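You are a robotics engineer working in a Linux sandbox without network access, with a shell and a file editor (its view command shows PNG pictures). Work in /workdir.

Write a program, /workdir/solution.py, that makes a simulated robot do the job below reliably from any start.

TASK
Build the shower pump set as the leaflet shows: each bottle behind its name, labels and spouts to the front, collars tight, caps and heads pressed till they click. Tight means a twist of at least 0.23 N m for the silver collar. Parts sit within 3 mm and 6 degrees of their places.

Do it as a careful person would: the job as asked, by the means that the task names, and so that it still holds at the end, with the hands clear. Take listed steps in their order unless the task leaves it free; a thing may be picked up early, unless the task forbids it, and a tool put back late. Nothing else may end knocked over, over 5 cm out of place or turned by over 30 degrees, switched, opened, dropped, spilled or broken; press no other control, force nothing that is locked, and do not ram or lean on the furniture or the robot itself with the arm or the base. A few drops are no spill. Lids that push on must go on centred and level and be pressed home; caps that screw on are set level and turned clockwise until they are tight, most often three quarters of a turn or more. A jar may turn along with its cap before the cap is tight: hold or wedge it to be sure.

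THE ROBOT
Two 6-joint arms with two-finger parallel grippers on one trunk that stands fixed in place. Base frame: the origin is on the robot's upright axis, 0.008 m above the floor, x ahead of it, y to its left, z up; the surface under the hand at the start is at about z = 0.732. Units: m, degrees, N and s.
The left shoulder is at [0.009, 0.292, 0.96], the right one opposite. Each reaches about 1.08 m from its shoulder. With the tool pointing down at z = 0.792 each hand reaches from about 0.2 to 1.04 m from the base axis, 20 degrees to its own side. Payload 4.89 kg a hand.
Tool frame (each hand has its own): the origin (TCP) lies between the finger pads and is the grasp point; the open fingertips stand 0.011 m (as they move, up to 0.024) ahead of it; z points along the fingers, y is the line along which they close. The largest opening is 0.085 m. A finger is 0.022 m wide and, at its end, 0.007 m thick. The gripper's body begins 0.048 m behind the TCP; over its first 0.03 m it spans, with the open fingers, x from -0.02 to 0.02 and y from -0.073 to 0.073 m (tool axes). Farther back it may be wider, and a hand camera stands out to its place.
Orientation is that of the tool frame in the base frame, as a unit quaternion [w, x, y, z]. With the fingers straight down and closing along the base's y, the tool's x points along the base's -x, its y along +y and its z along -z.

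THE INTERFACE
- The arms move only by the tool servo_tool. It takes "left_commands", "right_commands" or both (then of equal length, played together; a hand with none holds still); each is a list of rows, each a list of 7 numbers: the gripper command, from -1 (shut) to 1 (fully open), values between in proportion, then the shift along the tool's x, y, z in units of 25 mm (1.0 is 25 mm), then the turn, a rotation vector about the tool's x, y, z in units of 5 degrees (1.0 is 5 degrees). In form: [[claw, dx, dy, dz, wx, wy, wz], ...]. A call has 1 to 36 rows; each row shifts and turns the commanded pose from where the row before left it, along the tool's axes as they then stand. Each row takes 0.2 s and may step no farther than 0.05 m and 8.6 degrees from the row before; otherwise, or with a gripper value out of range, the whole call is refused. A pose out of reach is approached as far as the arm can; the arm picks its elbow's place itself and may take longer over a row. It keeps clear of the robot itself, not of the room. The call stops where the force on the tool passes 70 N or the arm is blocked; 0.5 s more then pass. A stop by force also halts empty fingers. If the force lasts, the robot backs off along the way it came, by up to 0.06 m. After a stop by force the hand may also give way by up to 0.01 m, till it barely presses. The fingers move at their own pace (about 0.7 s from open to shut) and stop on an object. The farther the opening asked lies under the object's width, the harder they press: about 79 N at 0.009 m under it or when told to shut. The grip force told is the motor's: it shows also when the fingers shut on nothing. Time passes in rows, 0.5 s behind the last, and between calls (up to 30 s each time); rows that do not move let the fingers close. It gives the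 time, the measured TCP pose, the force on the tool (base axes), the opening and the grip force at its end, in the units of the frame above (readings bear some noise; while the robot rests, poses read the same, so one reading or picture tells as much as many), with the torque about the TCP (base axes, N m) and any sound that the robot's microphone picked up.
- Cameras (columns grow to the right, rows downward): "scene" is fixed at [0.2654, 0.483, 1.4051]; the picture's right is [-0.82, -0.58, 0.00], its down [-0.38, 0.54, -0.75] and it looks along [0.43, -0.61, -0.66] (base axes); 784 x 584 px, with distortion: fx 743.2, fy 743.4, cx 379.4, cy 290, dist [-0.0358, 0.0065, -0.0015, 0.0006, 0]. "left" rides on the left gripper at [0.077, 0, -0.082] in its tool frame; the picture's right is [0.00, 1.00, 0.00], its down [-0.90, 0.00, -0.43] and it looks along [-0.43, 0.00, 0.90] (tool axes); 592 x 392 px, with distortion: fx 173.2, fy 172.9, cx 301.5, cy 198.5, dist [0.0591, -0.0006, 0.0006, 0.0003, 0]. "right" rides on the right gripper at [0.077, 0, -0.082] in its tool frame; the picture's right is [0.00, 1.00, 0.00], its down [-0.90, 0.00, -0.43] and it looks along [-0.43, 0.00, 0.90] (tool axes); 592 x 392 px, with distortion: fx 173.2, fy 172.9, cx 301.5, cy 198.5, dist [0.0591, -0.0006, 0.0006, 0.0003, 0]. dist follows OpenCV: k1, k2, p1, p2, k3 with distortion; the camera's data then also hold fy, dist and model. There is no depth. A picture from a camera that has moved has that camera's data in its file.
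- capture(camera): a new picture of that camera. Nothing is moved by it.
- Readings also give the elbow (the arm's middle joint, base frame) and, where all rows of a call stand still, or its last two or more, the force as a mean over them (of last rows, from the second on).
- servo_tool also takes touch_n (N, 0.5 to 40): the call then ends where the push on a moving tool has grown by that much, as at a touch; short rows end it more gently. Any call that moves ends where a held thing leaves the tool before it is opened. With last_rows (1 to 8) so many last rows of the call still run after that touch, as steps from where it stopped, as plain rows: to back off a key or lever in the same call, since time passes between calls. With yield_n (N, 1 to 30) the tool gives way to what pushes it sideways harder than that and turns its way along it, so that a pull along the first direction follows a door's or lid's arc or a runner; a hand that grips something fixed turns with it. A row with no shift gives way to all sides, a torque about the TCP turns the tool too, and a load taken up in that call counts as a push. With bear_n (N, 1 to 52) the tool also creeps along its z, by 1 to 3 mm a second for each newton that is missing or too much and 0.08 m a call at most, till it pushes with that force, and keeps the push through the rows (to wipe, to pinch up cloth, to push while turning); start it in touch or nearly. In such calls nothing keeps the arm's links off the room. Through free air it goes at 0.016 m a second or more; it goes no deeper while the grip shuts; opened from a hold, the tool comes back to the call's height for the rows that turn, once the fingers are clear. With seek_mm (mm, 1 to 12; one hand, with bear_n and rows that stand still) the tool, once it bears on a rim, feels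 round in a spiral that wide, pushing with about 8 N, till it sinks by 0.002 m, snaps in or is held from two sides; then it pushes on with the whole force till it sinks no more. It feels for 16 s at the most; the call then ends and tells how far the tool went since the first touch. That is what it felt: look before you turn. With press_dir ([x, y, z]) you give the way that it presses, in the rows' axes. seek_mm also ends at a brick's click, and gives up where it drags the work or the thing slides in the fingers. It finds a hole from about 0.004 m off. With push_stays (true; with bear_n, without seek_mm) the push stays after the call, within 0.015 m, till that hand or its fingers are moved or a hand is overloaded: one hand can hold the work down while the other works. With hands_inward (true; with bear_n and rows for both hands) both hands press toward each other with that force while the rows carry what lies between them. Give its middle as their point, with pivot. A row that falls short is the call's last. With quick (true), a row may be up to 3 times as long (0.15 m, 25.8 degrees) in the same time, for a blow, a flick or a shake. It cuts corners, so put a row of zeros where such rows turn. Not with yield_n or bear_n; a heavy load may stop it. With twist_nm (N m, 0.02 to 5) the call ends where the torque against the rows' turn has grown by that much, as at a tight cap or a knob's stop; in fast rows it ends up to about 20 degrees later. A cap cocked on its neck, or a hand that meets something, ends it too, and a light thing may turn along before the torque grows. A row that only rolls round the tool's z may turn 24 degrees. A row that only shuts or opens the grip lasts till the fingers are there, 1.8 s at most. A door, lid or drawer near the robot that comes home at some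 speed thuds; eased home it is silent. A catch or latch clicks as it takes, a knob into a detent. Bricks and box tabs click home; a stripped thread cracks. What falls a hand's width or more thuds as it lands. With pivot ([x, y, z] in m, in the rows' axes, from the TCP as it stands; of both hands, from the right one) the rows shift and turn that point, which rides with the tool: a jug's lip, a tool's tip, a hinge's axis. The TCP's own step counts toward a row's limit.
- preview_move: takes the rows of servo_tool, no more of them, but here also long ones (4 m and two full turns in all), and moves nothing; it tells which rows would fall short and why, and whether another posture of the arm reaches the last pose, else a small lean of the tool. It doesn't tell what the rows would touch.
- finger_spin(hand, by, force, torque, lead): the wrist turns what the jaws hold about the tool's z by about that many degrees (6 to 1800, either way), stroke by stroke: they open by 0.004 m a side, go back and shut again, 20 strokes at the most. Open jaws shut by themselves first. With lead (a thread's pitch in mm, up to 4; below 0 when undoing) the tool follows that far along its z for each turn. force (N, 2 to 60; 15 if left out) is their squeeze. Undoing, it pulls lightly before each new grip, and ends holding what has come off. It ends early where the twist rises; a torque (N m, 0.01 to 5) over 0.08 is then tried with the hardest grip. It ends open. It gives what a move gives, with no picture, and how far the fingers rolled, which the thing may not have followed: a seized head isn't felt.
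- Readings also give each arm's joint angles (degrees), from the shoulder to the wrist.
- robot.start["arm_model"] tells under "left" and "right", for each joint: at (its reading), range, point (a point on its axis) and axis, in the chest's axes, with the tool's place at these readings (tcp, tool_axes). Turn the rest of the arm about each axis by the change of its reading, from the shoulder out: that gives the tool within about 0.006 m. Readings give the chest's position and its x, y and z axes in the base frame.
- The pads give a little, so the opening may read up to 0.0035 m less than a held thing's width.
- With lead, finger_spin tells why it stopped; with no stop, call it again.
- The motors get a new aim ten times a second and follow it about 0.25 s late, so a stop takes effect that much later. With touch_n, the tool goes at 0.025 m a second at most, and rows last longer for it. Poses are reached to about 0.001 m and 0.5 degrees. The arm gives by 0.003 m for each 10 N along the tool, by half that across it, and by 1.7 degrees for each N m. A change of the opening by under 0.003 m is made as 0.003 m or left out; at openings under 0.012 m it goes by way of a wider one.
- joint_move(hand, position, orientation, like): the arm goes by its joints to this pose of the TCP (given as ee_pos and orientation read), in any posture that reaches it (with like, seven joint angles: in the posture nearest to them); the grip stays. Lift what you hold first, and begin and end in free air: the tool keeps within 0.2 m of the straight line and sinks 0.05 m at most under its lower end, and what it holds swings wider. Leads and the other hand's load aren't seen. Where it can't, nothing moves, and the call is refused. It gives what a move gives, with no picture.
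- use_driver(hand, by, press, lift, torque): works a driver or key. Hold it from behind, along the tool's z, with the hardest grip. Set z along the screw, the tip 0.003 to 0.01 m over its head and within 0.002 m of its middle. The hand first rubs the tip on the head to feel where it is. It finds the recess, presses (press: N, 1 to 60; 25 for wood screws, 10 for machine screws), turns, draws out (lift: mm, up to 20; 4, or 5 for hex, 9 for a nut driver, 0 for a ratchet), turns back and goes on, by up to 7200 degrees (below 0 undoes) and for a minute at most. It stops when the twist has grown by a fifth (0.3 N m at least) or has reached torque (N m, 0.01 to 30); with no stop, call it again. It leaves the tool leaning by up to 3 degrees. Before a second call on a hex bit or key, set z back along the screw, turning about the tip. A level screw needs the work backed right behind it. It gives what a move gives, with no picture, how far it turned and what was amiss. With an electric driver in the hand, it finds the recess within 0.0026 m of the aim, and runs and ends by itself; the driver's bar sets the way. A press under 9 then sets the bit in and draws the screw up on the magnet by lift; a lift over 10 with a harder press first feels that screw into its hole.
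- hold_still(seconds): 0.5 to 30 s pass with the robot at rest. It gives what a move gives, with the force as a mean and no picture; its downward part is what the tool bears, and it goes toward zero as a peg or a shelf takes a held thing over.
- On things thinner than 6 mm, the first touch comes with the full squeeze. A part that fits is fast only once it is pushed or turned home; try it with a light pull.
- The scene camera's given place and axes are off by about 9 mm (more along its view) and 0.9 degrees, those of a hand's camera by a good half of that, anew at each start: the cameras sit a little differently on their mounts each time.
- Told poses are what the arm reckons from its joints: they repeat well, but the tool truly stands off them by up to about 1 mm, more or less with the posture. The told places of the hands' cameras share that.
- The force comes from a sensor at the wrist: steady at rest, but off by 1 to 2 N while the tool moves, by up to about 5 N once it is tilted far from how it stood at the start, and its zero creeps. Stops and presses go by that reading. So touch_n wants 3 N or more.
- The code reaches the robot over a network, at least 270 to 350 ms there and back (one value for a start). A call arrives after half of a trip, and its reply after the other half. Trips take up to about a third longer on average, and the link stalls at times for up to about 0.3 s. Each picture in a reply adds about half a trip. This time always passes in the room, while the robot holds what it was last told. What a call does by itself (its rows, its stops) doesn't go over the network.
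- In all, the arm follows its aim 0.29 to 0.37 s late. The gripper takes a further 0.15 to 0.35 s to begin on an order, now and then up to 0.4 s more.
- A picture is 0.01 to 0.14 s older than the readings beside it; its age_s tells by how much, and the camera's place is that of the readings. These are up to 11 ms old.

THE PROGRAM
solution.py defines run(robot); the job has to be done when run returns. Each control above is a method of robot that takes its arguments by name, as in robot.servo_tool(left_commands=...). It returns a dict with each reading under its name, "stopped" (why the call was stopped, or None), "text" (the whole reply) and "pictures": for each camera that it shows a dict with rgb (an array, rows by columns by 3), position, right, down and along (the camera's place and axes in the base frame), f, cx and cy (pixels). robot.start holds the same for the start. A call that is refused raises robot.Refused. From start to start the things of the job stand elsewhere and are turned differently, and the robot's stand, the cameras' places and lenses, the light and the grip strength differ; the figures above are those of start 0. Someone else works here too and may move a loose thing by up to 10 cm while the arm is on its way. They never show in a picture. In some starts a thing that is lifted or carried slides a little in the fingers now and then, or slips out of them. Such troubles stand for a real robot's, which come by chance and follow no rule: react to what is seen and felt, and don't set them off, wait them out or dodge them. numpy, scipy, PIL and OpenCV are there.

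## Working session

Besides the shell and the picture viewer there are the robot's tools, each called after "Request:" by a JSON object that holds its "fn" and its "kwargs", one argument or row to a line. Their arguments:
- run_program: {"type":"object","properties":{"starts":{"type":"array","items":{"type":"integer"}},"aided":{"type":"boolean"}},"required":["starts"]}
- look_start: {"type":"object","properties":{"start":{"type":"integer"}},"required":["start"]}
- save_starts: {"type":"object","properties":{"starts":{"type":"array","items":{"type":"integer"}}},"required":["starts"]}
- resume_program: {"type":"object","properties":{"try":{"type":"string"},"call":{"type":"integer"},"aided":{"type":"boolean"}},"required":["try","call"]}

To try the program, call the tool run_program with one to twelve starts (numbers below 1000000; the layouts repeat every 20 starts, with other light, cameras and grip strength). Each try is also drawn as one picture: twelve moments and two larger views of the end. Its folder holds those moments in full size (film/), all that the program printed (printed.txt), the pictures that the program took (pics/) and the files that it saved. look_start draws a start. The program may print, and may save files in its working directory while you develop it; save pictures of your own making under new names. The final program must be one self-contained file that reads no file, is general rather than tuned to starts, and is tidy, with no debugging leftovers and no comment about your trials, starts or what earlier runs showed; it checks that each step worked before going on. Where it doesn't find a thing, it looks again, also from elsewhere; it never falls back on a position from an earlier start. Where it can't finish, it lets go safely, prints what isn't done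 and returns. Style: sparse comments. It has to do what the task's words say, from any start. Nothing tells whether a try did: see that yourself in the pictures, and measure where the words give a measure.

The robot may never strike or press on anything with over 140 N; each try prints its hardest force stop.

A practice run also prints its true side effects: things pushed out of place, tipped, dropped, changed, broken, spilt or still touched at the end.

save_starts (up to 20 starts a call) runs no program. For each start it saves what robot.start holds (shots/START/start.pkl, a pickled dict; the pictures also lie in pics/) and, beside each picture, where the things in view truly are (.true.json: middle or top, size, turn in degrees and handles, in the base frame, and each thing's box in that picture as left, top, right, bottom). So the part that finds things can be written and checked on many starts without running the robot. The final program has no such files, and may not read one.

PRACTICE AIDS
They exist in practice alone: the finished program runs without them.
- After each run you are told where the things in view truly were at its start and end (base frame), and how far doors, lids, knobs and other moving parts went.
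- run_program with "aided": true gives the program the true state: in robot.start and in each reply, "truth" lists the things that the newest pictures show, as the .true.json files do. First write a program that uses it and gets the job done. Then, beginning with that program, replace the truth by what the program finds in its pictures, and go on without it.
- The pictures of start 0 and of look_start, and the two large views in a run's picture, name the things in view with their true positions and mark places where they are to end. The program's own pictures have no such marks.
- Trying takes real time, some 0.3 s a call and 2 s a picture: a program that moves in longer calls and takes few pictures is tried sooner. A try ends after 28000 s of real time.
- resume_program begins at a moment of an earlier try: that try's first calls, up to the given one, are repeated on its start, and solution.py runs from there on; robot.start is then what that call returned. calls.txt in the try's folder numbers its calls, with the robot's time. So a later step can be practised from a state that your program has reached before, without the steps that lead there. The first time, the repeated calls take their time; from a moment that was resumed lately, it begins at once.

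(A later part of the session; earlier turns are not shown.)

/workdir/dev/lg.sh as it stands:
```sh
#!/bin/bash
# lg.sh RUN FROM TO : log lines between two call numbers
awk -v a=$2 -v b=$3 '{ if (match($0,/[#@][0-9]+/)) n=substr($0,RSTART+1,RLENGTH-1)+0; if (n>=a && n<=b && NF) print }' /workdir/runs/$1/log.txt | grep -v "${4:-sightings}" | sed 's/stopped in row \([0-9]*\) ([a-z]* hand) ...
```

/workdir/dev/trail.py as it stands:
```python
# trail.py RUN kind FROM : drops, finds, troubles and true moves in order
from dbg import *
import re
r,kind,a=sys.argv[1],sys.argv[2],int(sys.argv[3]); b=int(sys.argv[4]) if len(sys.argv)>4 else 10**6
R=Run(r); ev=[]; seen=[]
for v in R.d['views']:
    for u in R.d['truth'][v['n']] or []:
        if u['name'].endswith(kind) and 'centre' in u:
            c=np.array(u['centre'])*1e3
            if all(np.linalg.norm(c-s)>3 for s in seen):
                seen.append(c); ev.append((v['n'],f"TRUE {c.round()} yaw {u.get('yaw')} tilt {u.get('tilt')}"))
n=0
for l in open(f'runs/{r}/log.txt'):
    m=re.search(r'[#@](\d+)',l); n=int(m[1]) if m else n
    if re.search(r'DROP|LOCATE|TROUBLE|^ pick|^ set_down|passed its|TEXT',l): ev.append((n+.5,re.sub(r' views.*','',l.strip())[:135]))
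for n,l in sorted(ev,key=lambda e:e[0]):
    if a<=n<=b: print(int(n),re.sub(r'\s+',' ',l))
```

Request:
{"fn": "run_program", "kwargs": {
  "starts": [160,161,162,163,164,165,166,167,168,169,170,171],
  "aided": true
}}

```text
start 160: the program ran to its end; ended at 1383 s after 529 calls; force stops 0; side effects: none; picture: runs/042_start160/film.png
truly, at the start (base frame, m): pump stand middle [0.683, -0.176, 0.8], turned -97.0 degrees; black drip tray middle [0.54, -0.152, 0.74], turned -97.0 degrees; drip grate middle [0.442, -0.187, 0.744], turned 110.0 degrees; shampoo refill bottle middle [0.758, 0.195, 0.795], turned -87.0 degrees; white pump middle [0.736, -0.392, 0.823], turned -115.0 degrees; conditioner refill bottle middle [0.761, -0.009, 0.795], turned -94.0 degrees; white pump middle [0.717, -0.434, 0.823], turned -115.0 degrees; body wash refill bottle middle [0.76, 0.1, 0.795], turned -128.0 degrees; white pump middle [0.698, -0.475, 0.823], turned -115.0 degrees; bamboo top plate middle [0.516, 0.093, 0.737], turned 120.0 degrees; silver collar middle [0.696, 0.015, 0.74], turned -84.0 degrees; black pump head middle [0.567, -0.339, 0.742], turned -56.0 degrees; silver collar middle [0.644, 0.051, 0.74], turned -96.0 degrees; black pump head middle [0.543, -0.393, 0.742], turned -89.0 degrees; silver collar middle [0.672, 0.119, 0.74], turned 11.0 degrees; black pump head middle [0.582, -0.473, 0.742], turned -129.0 degrees
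truly, at the end (base frame, m): pump stand middle [0.44, -0.175, 0.8], turned -97.0 degrees; black drip tray middle [0.404, -0.171, 0.755], turned -97.0 degrees; drip grate middle [0.404, -0.17, 0.762], turned -97.0 degrees; shampoo refill bottle middle [0.481, -0.116, 0.809], turned -98.0 degrees; white pump middle [0.481, -0.117, 0.835], turned 174.0 degrees; conditioner refill bottle middle [0.473, -0.179, 0.809], turned -97.0 degrees; white pump middle [0.474, -0.179, 0.835], turned -178.0 degrees; body wash refill bottle middle [0.466, -0.24, 0.809], turned -97.0 degrees; white pump middle [0.466, -0.24, 0.835], turned -179.0 degrees; bamboo top plate middle [0.474, -0.179, 0.852], turned -96.0 degrees; silver collar middle [0.473, -0.179, 0.869], turned 180.0 degrees; black pump head middle [0.464, -0.114, 0.91], turned -98.0 degrees; silver collar middle [0.481, -0.116, 0.869], turned 48.0 degrees; black pump head middle [0.456, -0.176, 0.91], turned -97.0 degrees; silver collar middle [0.466, -0.24, 0.869], turned -117.0 degrees; black pump head middle [0.448, -0.238, 0.91], turned -97.0 degrees
@127 ('plate', 0) Trying again: the part slipped out.
@172 ('cap', 0) Trying again: the part slipped out.
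@189 ('cap', 0) Trying again: the cap has moved.
@191 ('cap', 0) Trying again: the cap has moved.
@193 ('cap', 0) Trying again: the cap has moved.
@195 ('cap', 0) Trying again: the cap has moved.
@197 ('cap', 0) Trying again: the cap has moved.
@213 ('cap', 0) Trying again: the cap has moved.
@298 ('pump', 2) Trying again: the part slipped out.

start 161: the program ran to its end; ended at 1394 s after 524 calls; force stops 0; side effects: none; picture: runs/042_start161/film.png
truly, at the start (base frame, m): pump stand middle [0.817, -0.067, 0.812], turned -76.0 degrees; black drip tray middle [0.649, 0.008, 0.754], turned 92.0 degrees; drip grate middle [0.645, -0.263, 0.757], turned -95.0 degrees; shampoo refill bottle middle [0.795, 0.324, 0.806], turned -120.0 degrees; white pump middle [0.912, -0.281, 0.834], turned -84.0 degrees; conditioner refill bottle middle [0.831, 0.137, 0.806], turned -77.0 degrees; white pump middle [0.917, -0.325, 0.834], turned -84.0 degrees; body wash refill bottle middle [0.832, 0.246, 0.806], turned -71.0 degrees; white pump middle [0.922, -0.369, 0.834], turned -84.0 degrees; bamboo top plate middle [0.92, 0.164, 0.75], turned 95.0 degrees; silver collar middle [0.753, 0.116, 0.753], turned -82.0 degrees; black pump head middle [0.82, -0.241, 0.755], turned -84.0 degrees; silver collar middle [0.667, 0.162, 0.753], turned -83.0 degrees; black pump head middle [0.726, -0.283, 0.755], turned -70.0 degrees; silver collar middle [0.621, 0.231, 0.753], turned 19.0 degrees; black pump head middle [0.767, -0.356, 0.755], turned -100.0 degrees
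truly, at the end (base frame, m): pump stand middle [0.635, -0.054, 0.812], turned -76.0 degrees; black drip tray middle [0.6, -0.062, 0.767], turned 104.0 degrees; drip grate middle [0.601, -0.063, 0.775], turned -76.0 degrees; shampoo refill bottle middle [0.654, 0.014, 0.82], turned -76.0 degrees; white pump middle [0.683, -0.106, 0.846], turned 117.0 degrees; conditioner refill bottle middle [0.668, -0.047, 0.82], turned -75.0 degrees; white pump middle [0.653, 0.013, 0.846], turned -93.0 degrees; body wash refill bottle middle [0.682, -0.106, 0.82], turned -78.0 degrees; white pump middle [0.667, -0.047, 0.846], turned -79.0 degrees; bamboo top plate middle [0.668, -0.046, 0.862], turned -76.0 degrees; silver collar middle [0.654, 0.014, 0.879], turned -121.0 degrees; black pump head middle [0.894, -0.136, 0.753], turned -170.0 degrees; silver collar middle [0.668, -0.047, 0.88], turned 123.0 degrees; black pump head middle [0.637, 0.009, 0.919], turned -76.0 degrees; silver collar middle [0.682, -0.106, 0.879], turned -173.0 degrees; black pump head middle [0.65, -0.051, 0.919], turned -76.0 degrees
@213 ('pump', 1) Trying again: the part slipped out.
@364 ('collar', 1) Trying again: the part slipped out.
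@502 ('head', 2) Trying again: the part slipped out.
@522 ('head', 2) Trying again: the head cannot be reached.
@522 ('head', 2) Trying again: the head cannot be reached.
@522 ('head', 2) Trying again: the head cannot be reached.
@522 ('head', 2) Stopped: the head cannot be reached.
Not fitted: head 3

start 162: the program ran to its end; ended at 1729 s after 606 calls; force stops 0; side effects: none; picture: runs/042_start162/film.png
truly, at the start (base frame, m): pump stand middle [0.783, 0.115, 0.821], turned 9.0 degrees; black drip tray middle [0.531, -0.15, 0.759], turned -155.0 degrees; drip grate middle [0.663, -0.327, 0.763], turned 5.0 degrees; shampoo refill bottle middle [0.831, 0.37, 0.815], turned -87.0 degrees; white pump middle [0.875, -0.096, 0.844], turned -81.0 degrees; conditioner refill bottle middle [0.809, 0.253, 0.815], turned -102.0 degrees; white pump middle [0.882, -0.143, 0.844], turned -81.0 degrees; body wash refill bottle middle [0.75, 0.354, 0.815], turned 31.0 degrees; white pump middle [0.89, -0.189, 0.844], turned -81.0 degrees; bamboo top plate middle [0.492, 0.15, 0.755], turned -134.0 degrees; silver collar middle [0.718, 0.268, 0.758], turned 142.0 degrees; black pump head middle [0.639, -0.036, 0.76], turned -117.0 degrees; silver collar middle [0.658, 0.295, 0.758], turned -168.0 degrees; black pump head middle [0.725, -0.122, 0.76], turned -59.0 degrees; silver collar middle [0.592, 0.32, 0.758], turned -102.0 degrees; black pump head middle [0.673, -0.24, 0.76], turned -100.0 degrees
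truly, at the end (base frame, m): pump stand middle [0.531, -0.206, 0.821], turned 84.0 degrees; black drip tray middle [0.569, -0.21, 0.773], turned 84.0 degrees; drip grate middle [0.568, -0.211, 0.781], turned 84.0 degrees; shampoo refill bottle middle [0.488, -0.267, 0.829], turned 83.0 degrees; white pump middle [0.496, -0.202, 0.857], turned 65.0 degrees; conditioner refill bottle middle [0.496, -0.202, 0.829], turned 83.0 degrees; white pump middle [0.488, -0.267, 0.857], turned -161.0 degrees; body wash refill bottle middle [0.503, -0.138, 0.829], turned 82.0 degrees; white pump middle [0.503, -0.138, 0.857], turned 149.0 degrees; bamboo top plate middle [0.496, -0.202, 0.874], turned 84.0 degrees; silver collar middle [0.488, -0.267, 0.892], turned 36.0 degrees; black pump head middle [0.507, -0.269, 0.934], turned 84.0 degrees; silver collar middle [0.496, -0.202, 0.892], turned 45.0 degrees; black pump head middle [0.521, -0.14, 0.934], turned 84.0 degrees; silver collar middle [0.503, -0.138, 0.892], turned 121.0 degrees; black pump head middle [0.514, -0.205, 0.934], turned 83.0 degrees
@96 ('bottle', 1) Trying again: the part slipped out.
@288 ('pump', 0) Trying again: the part slipped out.

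start 163: the program ran to its end; ended at 1948 s after 678 calls; force stops 0; side effects: none; picture: runs/042_start163/film.png
truly, at the start (base frame, m): pump stand middle [0.847, 0.115, 0.817], turned 96.0 degrees; black drip tray middle [0.535, 0.153, 0.755], turned 28.0 degrees; drip grate middle [0.592, -0.009, 0.758], turned -111.0 degrees; shampoo refill bottle middle [0.835, 0.487, 0.811], turned -96.0 degrees; white pump middle [0.882, -0.094, 0.84], turned -95.0 degrees; conditioner refill bottle middle [0.816, 0.297, 0.811], turned -139.0 degrees; white pump middle [0.878, -0.141, 0.84], turned -95.0 degrees; body wash refill bottle middle [0.808, 0.388, 0.811], turned 134.0 degrees; white pump middle [0.874, -0.188, 0.84], turned -95.0 degrees; bamboo top plate middle [0.577, 0.403, 0.751], turned 99.0 degrees; silver collar middle [0.707, 0.248, 0.754], turned -76.0 degrees; black pump head middle [0.73, 0.036, 0.756], turned -65.0 degrees; silver collar middle [0.663, 0.317, 0.754], turned -88.0 degrees; black pump head middle [0.746, -0.047, 0.756], turned -121.0 degrees; silver collar middle [0.694, 0.458, 0.754], turned -63.0 degrees; black pump head middle [0.677, -0.176, 0.756], turned -81.0 degrees
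truly, at the end (base frame, m): pump stand middle [0.59, 0.049, 0.817], turned 96.0 degrees; black drip tray middle [0.628, 0.053, 0.769], turned 96.0 degrees; drip grate middle [0.628, 0.052, 0.777], turned -84.0 degrees; shampoo refill bottle middle [0.561, -0.02, 0.825], turned 95.0 degrees; white pump middle [0.548, 0.111, 0.853], turned 31.0 degrees; conditioner refill bottle middle [0.555, 0.045, 0.825], turned 96.0 degrees; white pump middle [0.555, 0.045, 0.853], turned 159.0 degrees; body wash refill bottle middle [0.548, 0.11, 0.825], turned 96.0 degrees; white pump middle [0.561, -0.02, 0.853], turned -138.0 degrees; bamboo top plate middle [0.555, 0.045, 0.871], turned -84.0 degrees; silver collar middle [0.561, -0.02, 0.888], turned -22.0 degrees; black pump head middle [0.58, -0.018, 0.931], turned 96.0 degrees; silver collar middle [0.555, 0.045, 0.888], turned -36.0 degrees; black pump head middle [0.574, 0.047, 0.93], turned 96.0 degrees; silver collar middle [0.548, 0.11, 0.888], turned -2.0 degrees; black pump head middle [0.567, 0.112, 0.93], turned 95.0 degrees
@72 ('bottle', 0) Trying again: the part slipped out.
@118 ('bottle', 0) Trying again: the part slipped out.
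@188 ('bottle', 0) Trying again: the part slipped out.
@307 ('cap', 0) Trying again: the part slipped out.
@392 ('pump', 1) Trying again: the part slipped out.
@500 ('collar', 1) Trying again: the part slipped out.

start 164: the program ran to its end; ended at 584 s after 230 calls; force stops 0; side effects: none; picture: runs/042_start164/film.png
truly, at the start (base frame, m): pump stand middle [0.746, -0.074, 0.807], turned -89.0 degrees; black drip tray middle [0.545, -0.105, 0.744], turned -33.0 degrees; drip grate middle [0.493, -0.279, 0.748], turned 19.0 degrees; shampoo refill bottle middle [0.813, 0.315, 0.801], turned -70.0 degrees; white pump middle [0.811, -0.271, 0.831], turned -94.0 degrees; conditioner refill bottle middle [0.825, 0.109, 0.801], turned -107.0 degrees; white pump middle [0.807, -0.319, 0.831], turned -94.0 degrees; body wash refill bottle middle [0.806, 0.233, 0.801], turned -114.0 degrees; white pump middle [0.803, -0.366, 0.831], turned -94.0 degrees; bamboo top plate middle [0.543, 0.231, 0.741], turned -92.0 degrees; silver collar middle [0.752, 0.103, 0.744], turned -111.0 degrees; black pump head middle [0.694, -0.25, 0.746], turned 111.0 degrees; silver collar middle [0.608, 0.039, 0.744], turned -120.0 degrees; black pump head middle [0.667, -0.299, 0.746], turned -94.0 degrees; silver collar middle [0.655, 0.107, 0.744], turned 82.0 degrees; black pump head middle [0.634, -0.367, 0.746], turned 152.0 degrees
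truly, at the end (base frame, m): pump stand middle [0.486, -0.144, 0.807], turned -88.0 degrees; black drip tray middle [0.448, -0.145, 0.759], turned 92.0 degrees; drip grate middle [0.448, -0.145, 0.767], turned -88.0 degrees; shampoo refill bottle middle [0.521, -0.082, 0.818], turned -88.0 degrees; white pump middle [0.811, -0.271, 0.831], turned -94.0 degrees; conditioner refill bottle middle [0.522, -0.143, 0.816], turned -89.0 degrees; white pump middle [0.807, -0.319, 0.831], turned -94.0 degrees; body wash refill bottle middle [0.524, -0.209, 0.816], turned -90.0 degrees; white pump middle [0.803, -0.366, 0.831], turned -94.0 degrees; bamboo top plate middle [0.512, -0.026, 0.835], turned -81.0 degrees; silver collar middle [0.752, 0.103, 0.744], turned -111.0 degrees; black pump head middle [0.694, -0.25, 0.746], turned 111.0 degrees; silver collar middle [0.608, 0.039, 0.744], turned -120.0 degrees; black pump head middle [0.667, -0.299, 0.746], turned -94.0 degrees; silver collar middle [0.655, 0.107, 0.744], turned 82.0 degrees; black pump head middle [0.634, -0.367, 0.746], turned 152.0 degrees
@124 ('plate', 0) Trying again: the part slipped out.
Trying again: the plate was not found.
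Trying again: the plate was not found.
Trying again: the plate was not found.
Stopped: the plate was not found.
Not fitted: plate 1, cap 1, cap 2, pump 1, pump 2, pump 3, collar 1, collar 2, collar 3, head 1, head 2, head 3

start 165: the program ran to its end; ended at 1443 s after 566 calls; force stops 0; side effects: none; picture: runs/042_start165/film.png
truly, at the start (base frame, m): pump stand middle [0.743, -0.001, 0.8], turned -85.0 degrees; black drip tray middle [0.537, 0.039, 0.743], turned 35.0 degrees; drip grate middle [0.863, -0.009, 0.746], turned 105.0 degrees; shampoo refill bottle middle [0.825, 0.261, 0.795], turned -82.0 degrees; white pump middle [0.858, -0.218, 0.822], turned -101.0 degrees; conditioner refill bottle middle [0.841, 0.171, 0.795], turned -60.0 degrees; white pump middle [0.849, -0.261, 0.822], turned -101.0 degrees; body wash refill bottle middle [0.74, 0.294, 0.795], turned -100.0 degrees; white pump middle [0.841, -0.304, 0.822], turned -101.0 degrees; bamboo top plate middle [0.511, 0.261, 0.739], turned 74.0 degrees; silver collar middle [0.753, 0.208, 0.742], turned 136.0 degrees; black pump head middle [0.642, -0.187, 0.744], turned -85.0 degrees; silver collar middle [0.671, 0.189, 0.742], turned -114.0 degrees; black pump head middle [0.725, -0.207, 0.744], turned -31.0 degrees; silver collar middle [0.656, 0.317, 0.742], turned -75.0 degrees; black pump head middle [0.743, -0.309, 0.744], turned -65.0 degrees
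truly, at the end (base frame, m): pump stand middle [0.695, 0.006, 0.8], turned -85.0 degrees; black drip tray middle [0.66, 0.002, 0.756], turned 96.0 degrees; drip grate middle [0.66, 0.002, 0.764], turned -85.0 degrees; shampoo refill bottle middle [0.722, 0.069, 0.808], turned -85.0 degrees; white pump middle [0.722, 0.069, 0.834], turned -141.0 degrees; conditioner refill bottle middle [0.728, 0.009, 0.808], turned -83.0 degrees; white pump middle [0.734, -0.051, 0.834], turned -55.0 degrees; body wash refill bottle middle [0.734, -0.051, 0.808], turned -85.0 degrees; white pump middle [0.728, 0.009, 0.834], turned -30.0 degrees; bamboo top plate middle [0.728, 0.008, 0.85], turned 96.0 degrees; silver collar middle [0.722, 0.069, 0.867], turned -132.0 degrees; black pump head middle [0.717, -0.053, 0.906], turned -84.0 degrees; silver collar middle [0.728, 0.009, 0.867], turned 95.0 degrees; black pump head middle [0.705, 0.067, 0.906], turned -84.0 degrees; silver collar middle [0.734, -0.051, 0.867], turned -164.0 degrees; black pump head middle [0.711, 0.007, 0.907], turned -84.0 degrees
@145 ('cap', 0) Trying again: the part slipped out.
@310 ('collar', 1) Trying again: the part slipped out.
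@415 ('head', 0) Trying again: the part slipped out.

start 166: the program ran to its end; ended at 1729 s after 596 calls; force stops 0; side effects: none; picture: runs/042_start166/film.png
truly, at the start (base frame, m): pump stand middle [0.796, -0.121, 0.82], turned 179.0 degrees; black drip tray middle [0.591, -0.103, 0.759], turned 101.0 degrees; drip grate middle [0.59, -0.319, 0.762], turned -63.0 degrees; shampoo refill bottle middle [0.886, 0.315, 0.814], turned -56.0 degrees; white pump middle [0.802, -0.298, 0.843], turned -98.0 degrees; conditioner refill bottle middle [0.906, 0.076, 0.814], turned -111.0 degrees; white pump middle [0.796, -0.345, 0.843], turned -98.0 degrees; body wash refill bottle middle [0.914, 0.19, 0.814], turned -79.0 degrees; white pump middle [0.789, -0.391, 0.843], turned -98.0 degrees; bamboo top plate middle [0.616, 0.222, 0.755], turned -106.0 degrees; silver collar middle [0.817, 0.001, 0.758], turned 155.0 degrees; black pump head middle [0.733, -0.226, 0.76], turned -97.0 degrees; silver collar middle [0.722, 0.186, 0.758], turned -107.0 degrees; black pump head middle [0.708, -0.289, 0.76], turned -94.0 degrees; silver collar middle [0.784, 0.157, 0.758], turned 154.0 degrees; black pump head middle [0.704, -0.345, 0.76], turned -94.0 degrees
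truly, at the end (base frame, m): pump stand middle [0.62, -0.055, 0.82], turned 179.0 degrees; black drip tray middle [0.62, -0.018, 0.773], turned -2.0 degrees; drip grate middle [0.621, -0.018, 0.781], turned -1.0 degrees; shampoo refill bottle middle [0.684, -0.091, 0.829], turned 179.0 degrees; white pump middle [0.683, -0.091, 0.856], turned 51.0 degrees; conditioner refill bottle middle [0.618, -0.09, 0.829], turned 179.0 degrees; white pump middle [0.618, -0.089, 0.856], turned 88.0 degrees; body wash refill bottle middle [0.555, -0.088, 0.829], turned 179.0 degrees; white pump middle [0.555, -0.088, 0.856], turned 88.0 degrees; bamboo top plate middle [0.618, -0.09, 0.873], turned 179.0 degrees; silver collar middle [0.684, -0.091, 0.891], turned 137.0 degrees; black pump head middle [0.684, -0.073, 0.933], turned 179.0 degrees; silver collar middle [0.618, -0.09, 0.891], turned 75.0 degrees; black pump head middle [0.618, -0.071, 0.933], turned 179.0 degrees; silver collar middle [0.555, -0.088, 0.891], turned -52.0 degrees; black pump head middle [0.555, -0.07, 0.933], turned 179.0 degrees
@146 ('cap', 0) Trying again: the part slipped out.
@286 ('pump', 0) Trying again: the part slipped out.
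@371 ('collar', 0) Trying again: the part slipped out.
@546 ('head', 1) Trying again: the part slipped out.

start 167: the program ran to its end; ended at 2403 s after 851 calls; force stops 0; side effects: none; picture: runs/042_start167/film.png
truly, at the start (base frame, m): pump stand middle [0.85, -0.064, 0.804], turned -165.0 degrees; black drip tray middle [0.664, -0.062, 0.747], turned -95.0 degrees; drip grate middle [0.551, -0.083, 0.75], turned -59.0 degrees; shampoo refill bottle middle [0.933, 0.248, 0.798], turned -123.0 degrees; white pump middle [0.84, -0.329, 0.825], turned -96.0 degrees; conditioner refill bottle middle [0.812, 0.084, 0.798], turned 138.0 degrees; white pump middle [0.835, -0.372, 0.825], turned -96.0 degrees; body wash refill bottle middle [0.894, 0.126, 0.798], turned 18.0 degrees; white pump middle [0.831, -0.415, 0.825], turned -96.0 degrees; bamboo top plate middle [0.545, 0.16, 0.744], turned 127.0 degrees; silver collar middle [0.722, 0.087, 0.746], turned -90.0 degrees; black pump head middle [0.686, -0.253, 0.748], turned -95.0 degrees; silver collar middle [0.713, 0.155, 0.746], turned -122.0 degrees; black pump head middle [0.687, -0.207, 0.748], turned -76.0 degrees; silver collar middle [0.755, 0.256, 0.746], turned -59.0 degrees; black pump head middle [0.664, -0.31, 0.748], turned -64.0 degrees
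truly, at the end (base frame, m): pump stand middle [0.65, -0.055, 0.804], turned -165.0 degrees; black drip tray middle [0.642, -0.022, 0.76], turned -165.0 degrees; drip grate middle [0.642, -0.024, 0.768], turned -165.0 degrees; shampoo refill bottle middle [0.717, -0.072, 0.812], turned -165.0 degrees; white pump middle [0.717, -0.072, 0.837], turned 104.0 degrees; conditioner refill bottle middle [0.659, -0.086, 0.812], turned -165.0 degrees; white pump middle [0.659, -0.086, 0.837], turned 104.0 degrees; body wash refill bottle middle [0.601, -0.101, 0.812], turned -165.0 degrees; white pump middle [0.602, -0.101, 0.837], turned 75.0 degrees; bamboo top plate middle [0.658, -0.086, 0.853], turned 15.0 degrees; silver collar middle [0.717, -0.072, 0.869], turned 29.0 degrees; black pump head middle [0.597, -0.085, 0.908], turned -165.0 degrees; silver collar middle [0.601, -0.101, 0.869], turned -62.0 degrees; black pump head middle [0.655, -0.07, 0.908], turned -165.0 degrees; silver collar middle [0.659, -0.086, 0.869], turned 60.0 degrees; black pump head middle [0.713, -0.055, 0.908], turned -166.0 degrees
@110 ('bottle', 1) Trying again: the part slipped out.
@195 ('plate', 0) Trying again: the part slipped out.
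@374 ('collar', 1) Trying again: the part slipped out.
@682 ('head', 2) Trying again: the part slipped out.
@760 ('head', 2) Trying again: the part slipped out.

start 168: the program ran to its end; ended at 1502 s after 478 calls; force stops 0; side effects: none; picture: runs/042_start168/film.png
truly, at the start (base frame, m): pump stand middle [0.74, -0.079, 0.795], turned -97.0 degrees; black drip tray middle [0.55, -0.096, 0.739], turned 18.0 degrees; drip grate middle [0.42, -0.229, 0.742], turned 2.0 degrees; shampoo refill bottle middle [0.799, 0.263, 0.79], turned -80.0 degrees; white pump middle [0.747, -0.274, 0.817], turned -96.0 degrees; conditioner refill bottle middle [0.747, 0.084, 0.79], turned -6.0 degrees; white pump middle [0.742, -0.317, 0.817], turned -96.0 degrees; body wash refill bottle middle [0.83, 0.186, 0.79], turned 166.0 degrees; white pump middle [0.738, -0.36, 0.817], turned -96.0 degrees; bamboo top plate middle [0.604, 0.149, 0.735], turned -102.0 degrees; silver collar middle [0.681, 0.089, 0.738], turned -84.0 degrees; black pump head middle [0.573, -0.195, 0.74], turned -124.0 degrees; silver collar middle [0.769, 0.186, 0.738], turned -27.0 degrees; black pump head middle [0.65, -0.245, 0.74], turned -57.0 degrees; silver collar middle [0.694, 0.218, 0.738], turned 57.0 degrees; black pump head middle [0.63, -0.378, 0.74], turned -176.0 degrees
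truly, at the end (base frame, m): pump stand middle [0.501, -0.129, 0.795], turned -97.0 degrees; black drip tray middle [0.466, -0.127, 0.754], turned -97.0 degrees; drip grate middle [0.466, -0.126, 0.762], turned 83.0 degrees; shampoo refill bottle middle [0.541, -0.074, 0.803], turned -97.0 degrees; white pump middle [0.747, -0.274, 0.817], turned -96.0 degrees; conditioner refill bottle middle [0.533, -0.133, 0.803], turned -97.0 degrees; white pump middle [0.742, -0.317, 0.817], turned -96.0 degrees; body wash refill bottle middle [0.527, -0.191, 0.803], turned -97.0 degrees; white pump middle [0.738, -0.36, 0.817], turned -96.0 degrees; bamboo top plate middle [0.157, 0.156, 0.051], turned 100.0 degrees; silver collar middle [0.681, 0.089, 0.738], turned -84.0 degrees; black pump head middle [0.519, -0.349, 0.74], turned -51.0 degrees; silver collar middle [0.769, 0.186, 0.738], turned -27.0 degrees; black pump head middle [0.65, -0.245, 0.74], turned -57.0 degrees; silver collar middle [0.694, 0.218, 0.738], turned 57.0 degrees; black pump head middle [0.63, -0.378, 0.74], turned -176.0 degrees
@26 ('tray', 0) Trying again: the part slipped out.
@66 ('grate', 0) Trying again: the part slipped out.
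@159 ('bottle', 0) Trying again: the part slipped out.
@187 ('bottle', 0) Trying again: the part slipped out.
@308 ('plate', 0) Trying again: the part slipped out.
@372 ('plate', 0) Trying again: the plate does not sit right.
Trying again: the plate was not found.
Trying again: the plate was not found.
Trying again: the plate was not found.
Stopped: the plate was not found.
Not fitted: plate 1, cap 1, cap 2, pump 1, pump 2, pump 3, collar 1, collar 2, collar 3, head 1, head 2, head 3

start 169: the program ran to its end; ended at 1672 s after 637 calls; force stops 0; side effects: none; picture: runs/042_start169/film.png
truly, at the start (base frame, m): pump stand middle [0.697, -0.04, 0.807], turned -137.0 degrees; black drip tray middle [0.497, -0.081, 0.752], turned -79.0 degrees; drip grate middle [0.419, -0.268, 0.755], turned -35.0 degrees; shampoo refill bottle middle [0.679, 0.336, 0.802], turned -178.0 degrees; white pump middle [0.769, -0.249, 0.828], turned -66.0 degrees; conditioner refill bottle middle [0.777, 0.152, 0.802], turned -69.0 degrees; white pump middle [0.786, -0.288, 0.828], turned -66.0 degrees; body wash refill bottle middle [0.695, 0.248, 0.802], turned -90.0 degrees; white pump middle [0.803, -0.326, 0.828], turned -66.0 degrees; bamboo top plate middle [0.433, 0.191, 0.748], turned -151.0 degrees; silver collar middle [0.522, 0.066, 0.751], turned -75.0 degrees; black pump head middle [0.582, -0.226, 0.753], turned -117.0 degrees; silver collar middle [0.677, 0.122, 0.751], turned -71.0 degrees; black pump head middle [0.669, -0.286, 0.753], turned -91.0 degrees; silver collar middle [0.631, 0.215, 0.751], turned -110.0 degrees; black pump head middle [0.676, -0.349, 0.753], turned -135.0 degrees
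truly, at the end (base frame, m): pump stand middle [0.698, -0.04, 0.807], turned -137.0 degrees; black drip tray middle [0.676, -0.015, 0.765], turned -138.0 degrees; drip grate middle [0.676, -0.016, 0.772], turned 43.0 degrees; shampoo refill bottle middle [0.763, -0.023, 0.815], turned -137.0 degrees; white pump middle [0.763, -0.023, 0.839], turned 160.0 degrees; conditioner refill bottle middle [0.72, -0.063, 0.815], turned -137.0 degrees; white pump middle [0.72, -0.063, 0.839], turned 136.0 degrees; body wash refill bottle middle [0.678, -0.103, 0.815], turned -137.0 degrees; white pump middle [0.678, -0.103, 0.839], turned 102.0 degrees; bamboo top plate middle [0.72, -0.063, 0.855], turned -137.0 degrees; silver collar middle [0.72, -0.063, 0.871], turned 20.0 degrees; black pump head middle [0.752, -0.011, 0.909], turned -137.0 degrees; silver collar middle [0.763, -0.023, 0.871], turned 20.0 degrees; black pump head middle [0.709, -0.051, 0.909], turned -137.0 degrees; silver collar middle [0.678, -0.103, 0.871], turned -18.0 degrees; black pump head middle [0.667, -0.091, 0.909], turned -137.0 degrees
@27 ('tray', 0) Trying again: the part slipped out.
@486 ('head', 1) Trying again: the part slipped out.

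start 170: the program ran to its end; ended at 1624 s after 637 calls; force stops 0; side effects: none; picture: runs/042_start170/film.png
truly, at the start (base frame, m): pump stand middle [0.837, -0.095, 0.816], turned -74.0 degrees; black drip tray middle [0.566, -0.099, 0.758], turned 154.0 degrees; drip grate middle [0.642, -0.281, 0.761], turned 81.0 degrees; shampoo refill bottle middle [0.88, 0.29, 0.81], turned -107.0 degrees; white pump middle [0.847, -0.311, 0.838], turned -87.0 degrees; conditioner refill bottle middle [0.855, 0.107, 0.81], turned -98.0 degrees; white pump middle [0.85, -0.355, 0.838], turned -87.0 degrees; body wash refill bottle middle [0.82, 0.19, 0.81], turned -108.0 degrees; white pump middle [0.853, -0.399, 0.838], turned -87.0 degrees; bamboo top plate middle [0.575, 0.118, 0.754], turned -21.0 degrees; silver collar middle [0.699, 0.001, 0.757], turned 67.0 degrees; black pump head middle [0.751, -0.268, 0.759], turned -92.0 degrees; silver collar middle [0.748, 0.13, 0.757], turned -87.0 degrees; black pump head middle [0.76, -0.318, 0.759], turned -89.0 degrees; silver collar middle [0.778, 0.255, 0.757], turned -80.0 degrees; black pump head middle [0.744, -0.392, 0.759], turned -73.0 degrees
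truly, at the end (base frame, m): pump stand middle [0.575, -0.099, 0.816], turned -74.0 degrees; black drip tray middle [0.542, -0.109, 0.771], turned 105.0 degrees; drip grate middle [0.541, -0.108, 0.779], turned 105.0 degrees; shampoo refill bottle middle [0.591, -0.032, 0.824], turned -76.0 degrees; white pump middle [0.624, -0.149, 0.85], turned -165.0 degrees; conditioner refill bottle middle [0.608, -0.09, 0.824], turned -74.0 degrees; white pump middle [0.591, -0.031, 0.85], turned -163.0 degrees; body wash refill bottle middle [0.625, -0.148, 0.824], turned -74.0 degrees; white pump middle [0.608, -0.09, 0.85], turned -166.0 degrees; bamboo top plate middle [0.608, -0.09, 0.867], turned 106.0 degrees; silver collar middle [0.591, -0.032, 0.883], turned 20.0 degrees; black pump head middle [0.591, -0.095, 0.923], turned -74.0 degrees; silver collar middle [0.608, -0.09, 0.883], turned 80.0 degrees; black pump head middle [0.608, -0.153, 0.923], turned -76.0 degrees; silver collar middle [0.625, -0.148, 0.883], turned -38.0 degrees; black pump head middle [0.575, -0.036, 0.923], turned -75.0 degrees
@146 ('plate', 0) Trying again: the part slipped out.
@242 ('pump', 1) Trying again: the part slipped out.
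@401 ('collar', 2) Trying again: the part slipped out.

start 171: the program ran to its end; ended at 1386 s after 551 calls; force stops 0; side effects: none; picture: runs/042_start171/film.png
truly, at the start (base frame, m): pump stand middle [0.666, 0.028, 0.813], turned -87.0 degrees; black drip tray middle [0.793, 0.013, 0.754], turned -97.0 degrees; drip grate middle [0.47, -0.286, 0.758], turned 51.0 degrees; shampoo refill bottle middle [0.794, 0.416, 0.808], turned -58.0 degrees; white pump middle [0.729, -0.177, 0.836], turned -72.0 degrees; conditioner refill bottle middle [0.762, 0.248, 0.808], turned -61.0 degrees; white pump middle [0.743, -0.22, 0.836], turned -72.0 degrees; body wash refill bottle middle [0.683, 0.345, 0.808], turned -34.0 degrees; white pump middle [0.756, -0.263, 0.836], turned -72.0 degrees; bamboo top plate middle [0.405, 0.303, 0.751], turned 50.0 degrees; silver collar middle [0.665, 0.245, 0.754], turned -94.0 degrees; black pump head middle [0.492, -0.072, 0.756], turned -103.0 degrees; silver collar middle [0.549, 0.243, 0.754], turned -65.0 degrees; black pump head middle [0.623, -0.186, 0.756], turned -68.0 degrees; silver collar middle [0.58, 0.322, 0.754], turned -99.0 degrees; black pump head middle [0.528, -0.128, 0.756], turned -67.0 degrees
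truly, at the end (base frame, m): pump stand middle [0.666, 0.028, 0.813], turned -87.0 degrees; black drip tray middle [0.63, 0.025, 0.768], turned -87.0 degrees; drip grate middle [0.63, 0.026, 0.776], turned 93.0 degrees; shampoo refill bottle middle [0.695, 0.092, 0.822], turned -87.0 degrees; white pump middle [0.695, 0.092, 0.848], turned -178.0 degrees; conditioner refill bottle middle [0.699, 0.029, 0.822], turned -87.0 degrees; white pump middle [0.699, 0.029, 0.848], turned -49.0 degrees; body wash refill bottle middle [0.703, -0.032, 0.822], turned -88.0 degrees; white pump middle [0.703, -0.032, 0.848], turned 167.0 degrees; bamboo top plate middle [0.7, 0.03, 0.865], turned 93.0 degrees; silver collar middle [0.695, 0.092, 0.882], turned 172.0 degrees; black pump head middle [0.678, 0.091, 0.922], turned -87.0 degrees; silver collar middle [0.699, 0.029, 0.882], turned -152.0 degrees; black pump head middle [0.686, -0.033, 0.922], turned -87.0 degrees; silver collar middle [0.703, -0.032, 0.882], turned 175.0 degrees; black pump head middle [0.682, 0.028, 0.922], turned -88.0 degrees
@93 ('bottle', 2) Trying again: the part slipped out.
Trying again: the bottle was not found.
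@213 ('cap', 0) Trying again: the cap has moved.
@330 ('collar', 0) Trying again: the part slipped out.
```

```bash
cd /workdir && dev/lg.sh 042_start168 300 385 'sightings\|held_at\|align' | cut -c1-135; OMP_NUM_THREADS=1 python dev/trail.py 042_start168 plate 300 400 | cut -c1-150 | tail -22
```

```text
#300 t989 l go n3 g31 -> 527.5 -191.7 904.8 y-6.4 F 0.1 0.3 -1.5 T 0.0 gap 30.7/0  
inspect @300 left bottle 526.3 -191.7 743.0 y173 t0 [59.4 32.6 13.4 y-90 t0]
fit142 @301 sight stand 0.69 d -0.2 -0.1 0.7 r -0.1 0.2 -0.1
fit143 @301 <genexpr> bottle 0.66 d -0.4 -0.4 -0.3 r -0.0 0.1 -0.1
OFF bottle -0.1 -0.0 -0.0 0.1
read_label @301 bottle 525.9 -192.0 744.3 y173 t0
== install @301 plate 0
pick @301 left plate 604.1 149.1 730.2 y78 t0 [0.0 0.0 23.6 y180 t180]
#302 t995 l travel n19 g54 -> 604.3 148.8 901.4 y78.4 F 0.8 -0.2 -0.6 T 0.0 gap 54.1/0  
fit144 @303 track plate 0.96 d 3.4 0.9 0.0 r 0.0 0.0 -0.9
#304 t1001 l go n20 g54 -> 602.7 153.2 779.4 y77.4 F 0.8 -0.1 -0.4 T 0.02 gap 54.1/0  
#305 t1003 l feel n6 g54 -> 604.0 152.6 754.2 y77.4 F 0.3 0.5 -0.4 T 0.01 gap 54.1/0  
fit145 @306 track plate 0.95 d 0.1 -0.1 0.0 r 0.0 0.0 0.0
#307 t1005 l grip n1 g38 -> 604.1 152.6 754.5 y77.4 F 0.4 0.3 -0.4 T 0.01 gap 44.0/43  
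insert @307 left plate 604.1 152.7 730.2 y77 t0 [0.0 32.6 109.1 y180 t0]
#308 t1009 l travel n15 g49 -> 549.0 -70.3 907.1 y81.6 F 1.0 0.5 -0.5 T 0.02 gap 49.3/0  
DROP plate 548.9 -70.3 882.8 rel -67.0 41.8 158.8
TROUBLE ('plate', 0) the part slipped out
locate @308 plate 548.9 -70.3 882.8 y82 t0
#309 t1016 l park n28 g49 -> 377.2 619.4 1079.0 y0.3 F 0.6 -0.4 -0.8 T 0.0 gap 49.3/0  
#310 t1024 r travel n36 g60 -> 547.8 -69.4 969.0 y-119.8 F 0.1 -0.4 -1.1 T -0.01 gap 60.5/0  
#312 t1030 r travel n17 g60 -> 549.1 -71.3 970.6 y-40.0 F -0.1 -0.5 -0.7 T -0.01 gap 60.5/0  
#314 t1035 r travel n17 g60 -> 549.0 -69.8 970.6 y40.0 F -0.2 -0.8 -1.0 T 0.0 gap 60.5/0  
#316 t1049 r travel n29 g60 -> 621.4 -43.7 910.2 y-80.0 F 0.2 -0.2 -1.1 T -0.02 gap 60.5/0  
#318 t1054 r travel n18 g60 -> 621.2 -43.7 910.3 y-0.2 F -0.4 -0.2 -0.8 T -0.01 gap 60.5/0  
#320 t1059 r travel n17 g60 -> 621.3 -43.5 910.4 y80.1 F -0.1 -0.3 -0.9 T -0.02 gap 60.5/0  
LOCATE plate 0.87 at [621. -44. 730.] best 0.88 tilt 0 at [622. -43. 730.] views [311, 313, 315, 317, 319, 321]
== install @321 plate 0
pick @321 right plate 621.6 -43.4 730.2 y113 t0 [-8.8 0.0 25.6 y180 t140]
#322 t1076 r travel n15 g54 -> 625.4 -51.8 899.9 y113.2 F -4.3 0.7 -1.0 T -0.35 gap 54.4/0  
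fit146 @323 track plate 0.92 d 1.3 0.7 0.0 r -0.0 -0.0 0.1
#324 t1079 r go n8 g54 -> 623.5 -50.3 838.2 y113.9 F -3.9 0.6 -1.0 T -0.31 gap 54.4/0  
#325 t1083 r feel n17 g54 -> 623.7 -50.6 756.2 y113.4 F -4.1 0.1 -0.7 T -0.34 gap 54.4/0  
fit147 @326 track plate 0.68 d 0.1 -0.1 -0.0 r 0.0 -0.0 0.2
#327 t1085 r grip n1 g38 -> 623.7 -50.7 756.4 y113.2 F -4.4 0.2 -0.7 T -0.34 gap 44.0/42  
insert @327 right plate 620.1 -42.4 730.2 y113 t0 [0.0 32.6 109.1 y-0 t0]
#328 t1094 r travel n36 g38 -> 620.4 -42.9 866.1 y-38.4 F 0.5 -0.2 -1.0 T -0.05 gap 44.0/42  
#329 t1099 r travel n21 g38 -> 534.0 -124.3 908.0 y-96.8 F 2.1 -0.5 -0.6 T -0.23 gap 44.0/43  
fit148 @330 track stand 0.00 d 0.0 0.0 0.0 r 0.0 0.0 0.0
fit149 @330 track stand 0.00 d 0.0 0.0 0.0 r 0.0 0.0 0.0
locate @330 stand 500.5 -129.2 731.0 y-97 t0
#331 t1105 r travel n15 g38 -> 500.4 -129.1 970.9 y-120.0 F -0.4 -0.9 -2.3 T -0.02 gap 44.0/42  
#333 t1113 r travel n30 g38 -> 500.7 -128.8 969.4 y-0.3 F -0.5 -0.1 -1.7 T 0.01 gap 44.0/42  
#335 t1122 r travel n30 g38 -> 500.7 -128.9 970.1 y120.2 F -0.1 -0.7 -2.1 T 0.0 gap 44.0/43  
#337 t1135 r park n26 g85 -> 379.1 -619.5 1081.5 y-0.2 F -0.5 -0.2 -1.1 T 0.0 gap 85.1/0  thud, thud
#338 t1138 l tour n12 g85 -> 518.9 189.5 1021.1 y-0.2 F 0.9 0.9 -0.2 T -0.01 gap 85.1/0  
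#341 t1143 l tour n12 g85 -> 519.9 360.7 1019.9 y80.3 F 1.4 -0.1 0.0 T 0.01 gap 85.1/0  
#344 t1147 l tour n7 g85 -> 760.1 358.5 1019.2 y79.7 F 0.6 0.8 0.0 T -0.01 gap 85.1/0  
#347 t1151 l tour n12 g85 -> 780.7 199.5 1019.9 y0.1 F 1.0 0.8 0.1 T 0.01 gap 85.1/0  
#350 t1156 l tour n12 g85 -> 759.8 20.7 1020.4 y-79.8 F 1.1 0.5 -0.2 T 0.01 gap 85.1/0  
#353 t1160 l tour n7 g85 -> 518.8 20.5 1020.0 y-80.2 F 0.9 -0.3 0.2 T -0.01 gap 85.1/0  
#356 t1184 l park n21 g85 -> 380.7 620.9 1080.3 y0.1 F 1.0 -0.6 -0.1 T 0.0 gap 85.1/0  
#357 t1192 r travel n30 g85 -> 504.3 -102.1 910.3 y-80.1 F 0.2 -0.2 -1.1 T 0.0 gap 85.1/0  
#359 t1198 r travel n22 g85 -> 504.2 -102.1 910.3 y0.0 F 0.3 -0.8 -1.1 T 0.01 gap 85.1/0  
#361 t1204 r travel n22 g85 -> 504.4 -102.2 910.2 y79.8 F -0.1 -0.4 -0.6 T 0.0 gap 85.1/0  
LOCATE stand 0.33 at [ 504. -102.  730.] best 0.62 tilt 0 at [ 501. -129.  730.] views [358, 360, 362]
#364 t1223 r travel n34 g85 -> 716.9 -292.8 952.4 y-173.4 F 2.0 -0.5 0.2 T -0.23 gap 85.1/0  
fit161 @365 track stand 0.81 d 3.3 -1.8 0.0 r 0.0 -0.0 -0.4
fit165 @365 sight stand 0.82 d 0.2 -0.2 -0.2 r 0.0 -0.1 0.0
#366 t1225 r go n2 g85 -> 711.4 -292.8 944.4 y-174.3 F 2.5 -0.4 -0.2 T -0.27 gap 85.1/0  
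fit169 @367 sight stand 0.80 d -0.2 0.4 -0.4 r 0.0 -0.1 -0.0
#369 t1231 r feel n16 g85 -> 712.2 -294.4 905.7 y-174.3 F 2.5 -0.5 0.1 T -0.27 gap 85.1/0  
release @369 right
#370 t1233 r grip n1 g52 -> 712.2 -294.4 905.7 y-174.3 F 2.2 -0.4 0.1 T -0.24 gap 52.5/0  
#371 t1235 r go n2 g52 -> 712.3 -294.6 910.8 y-174.3 F 2.5 -0.8 -0.5 T -0.27 gap 52.5/0  
inspect @371 right plate 531.0 -131.8 835.9 y-97 t0 [0.0 32.6 109.1 y-0 t0]
fit170 @372 sight stand 0.96 d 0.1 -0.0 -0.1 r -0.0 -0.0 0.1
fit171 @372 <genexpr> plate 0.00 d 0.0 0.0 0.0 r 0.0 0.0 0.0
TROUBLE ('plate', 0) the plate does not sit right
locate @372 plate 531.0 -131.8 839.3 y-97 t0
#373 t1244 r travel n36 g60 -> 547.2 -146.7 910.8 y-55.5 F 0.6 -0.7 -0.7 T 0.0 gap 60.5/0  
#374 t1246 r travel n7 g60 -> 530.1 -132.0 969.8 y-80.2 F -0.4 0.4 -2.0 T -0.02 gap 60.5/0  
#376 t1252 r travel n17 g60 -> 531.2 -131.5 970.1 y0.1 F 0.1 -0.6 -1.0 T -0.01 gap 60.5/0  
#378 t1256 r travel n17 g60 -> 531.2 -131.5 970.0 y79.9 F -0.3 -0.3 -0.8 T -0.01 gap 60.5/0  
#380 t1270 r park n21 g85 -> 381.5 -620.1 1082.8 y0.3 F -0.6 -0.3 -1.0 T 0.0 gap 85.1/0  
#381 t1273 l tour n12 g85 -> 518.8 189.2 1018.7 y0.1 F 1.1 0.1 0.2 T 0.01 gap 85.1/0  
#384 t1278 l tour n12 g85 -> 520.2 360.5 1020.5 y79.7 F 0.7 -0.5 -0.2 T 0.01 gap 85.1/0  
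301 pick @301 left plate 604.1 149.1 730.2 y78 t0 [0.0 0.0 23.6 y180 t180]
308 DROP plate 548.9 -70.3 882.8 rel -67.0 41.8 158.8
308 TROUBLE ('plate', 0) the part slipped out
311 TRUE [622. -43. 735.] yaw -67.0 tilt 180
320 LOCATE plate 0.87 at [621. -44. 730.] best 0.88 tilt 0 at [622. -43. 730.]
321 pick @321 right plate 621.6 -43.4 730.2 y113 t0 [-8.8 0.0 25.6 y180 t140]
330 TRUE [ 533. -132. 887.] yaw 83.0 tilt 180
332 TRUE [ 505. -122. 949.] yaw 60.0 tilt 140
334 TRUE [ 494. -129. 948.] yaw 180.0 tilt 140
336 TRUE [ 505. -135. 949.] yaw -60.0 tilt 140
339 TRUE [157. 156. 51.] yaw 100.0 tilt 0
361 LOCATE stand 0.33 at [ 504. -102. 730.] best 0.62 tilt 0 at [ 501. -129. 730.]
372 TROUBLE ('plate', 0) the plate does not sit right
```

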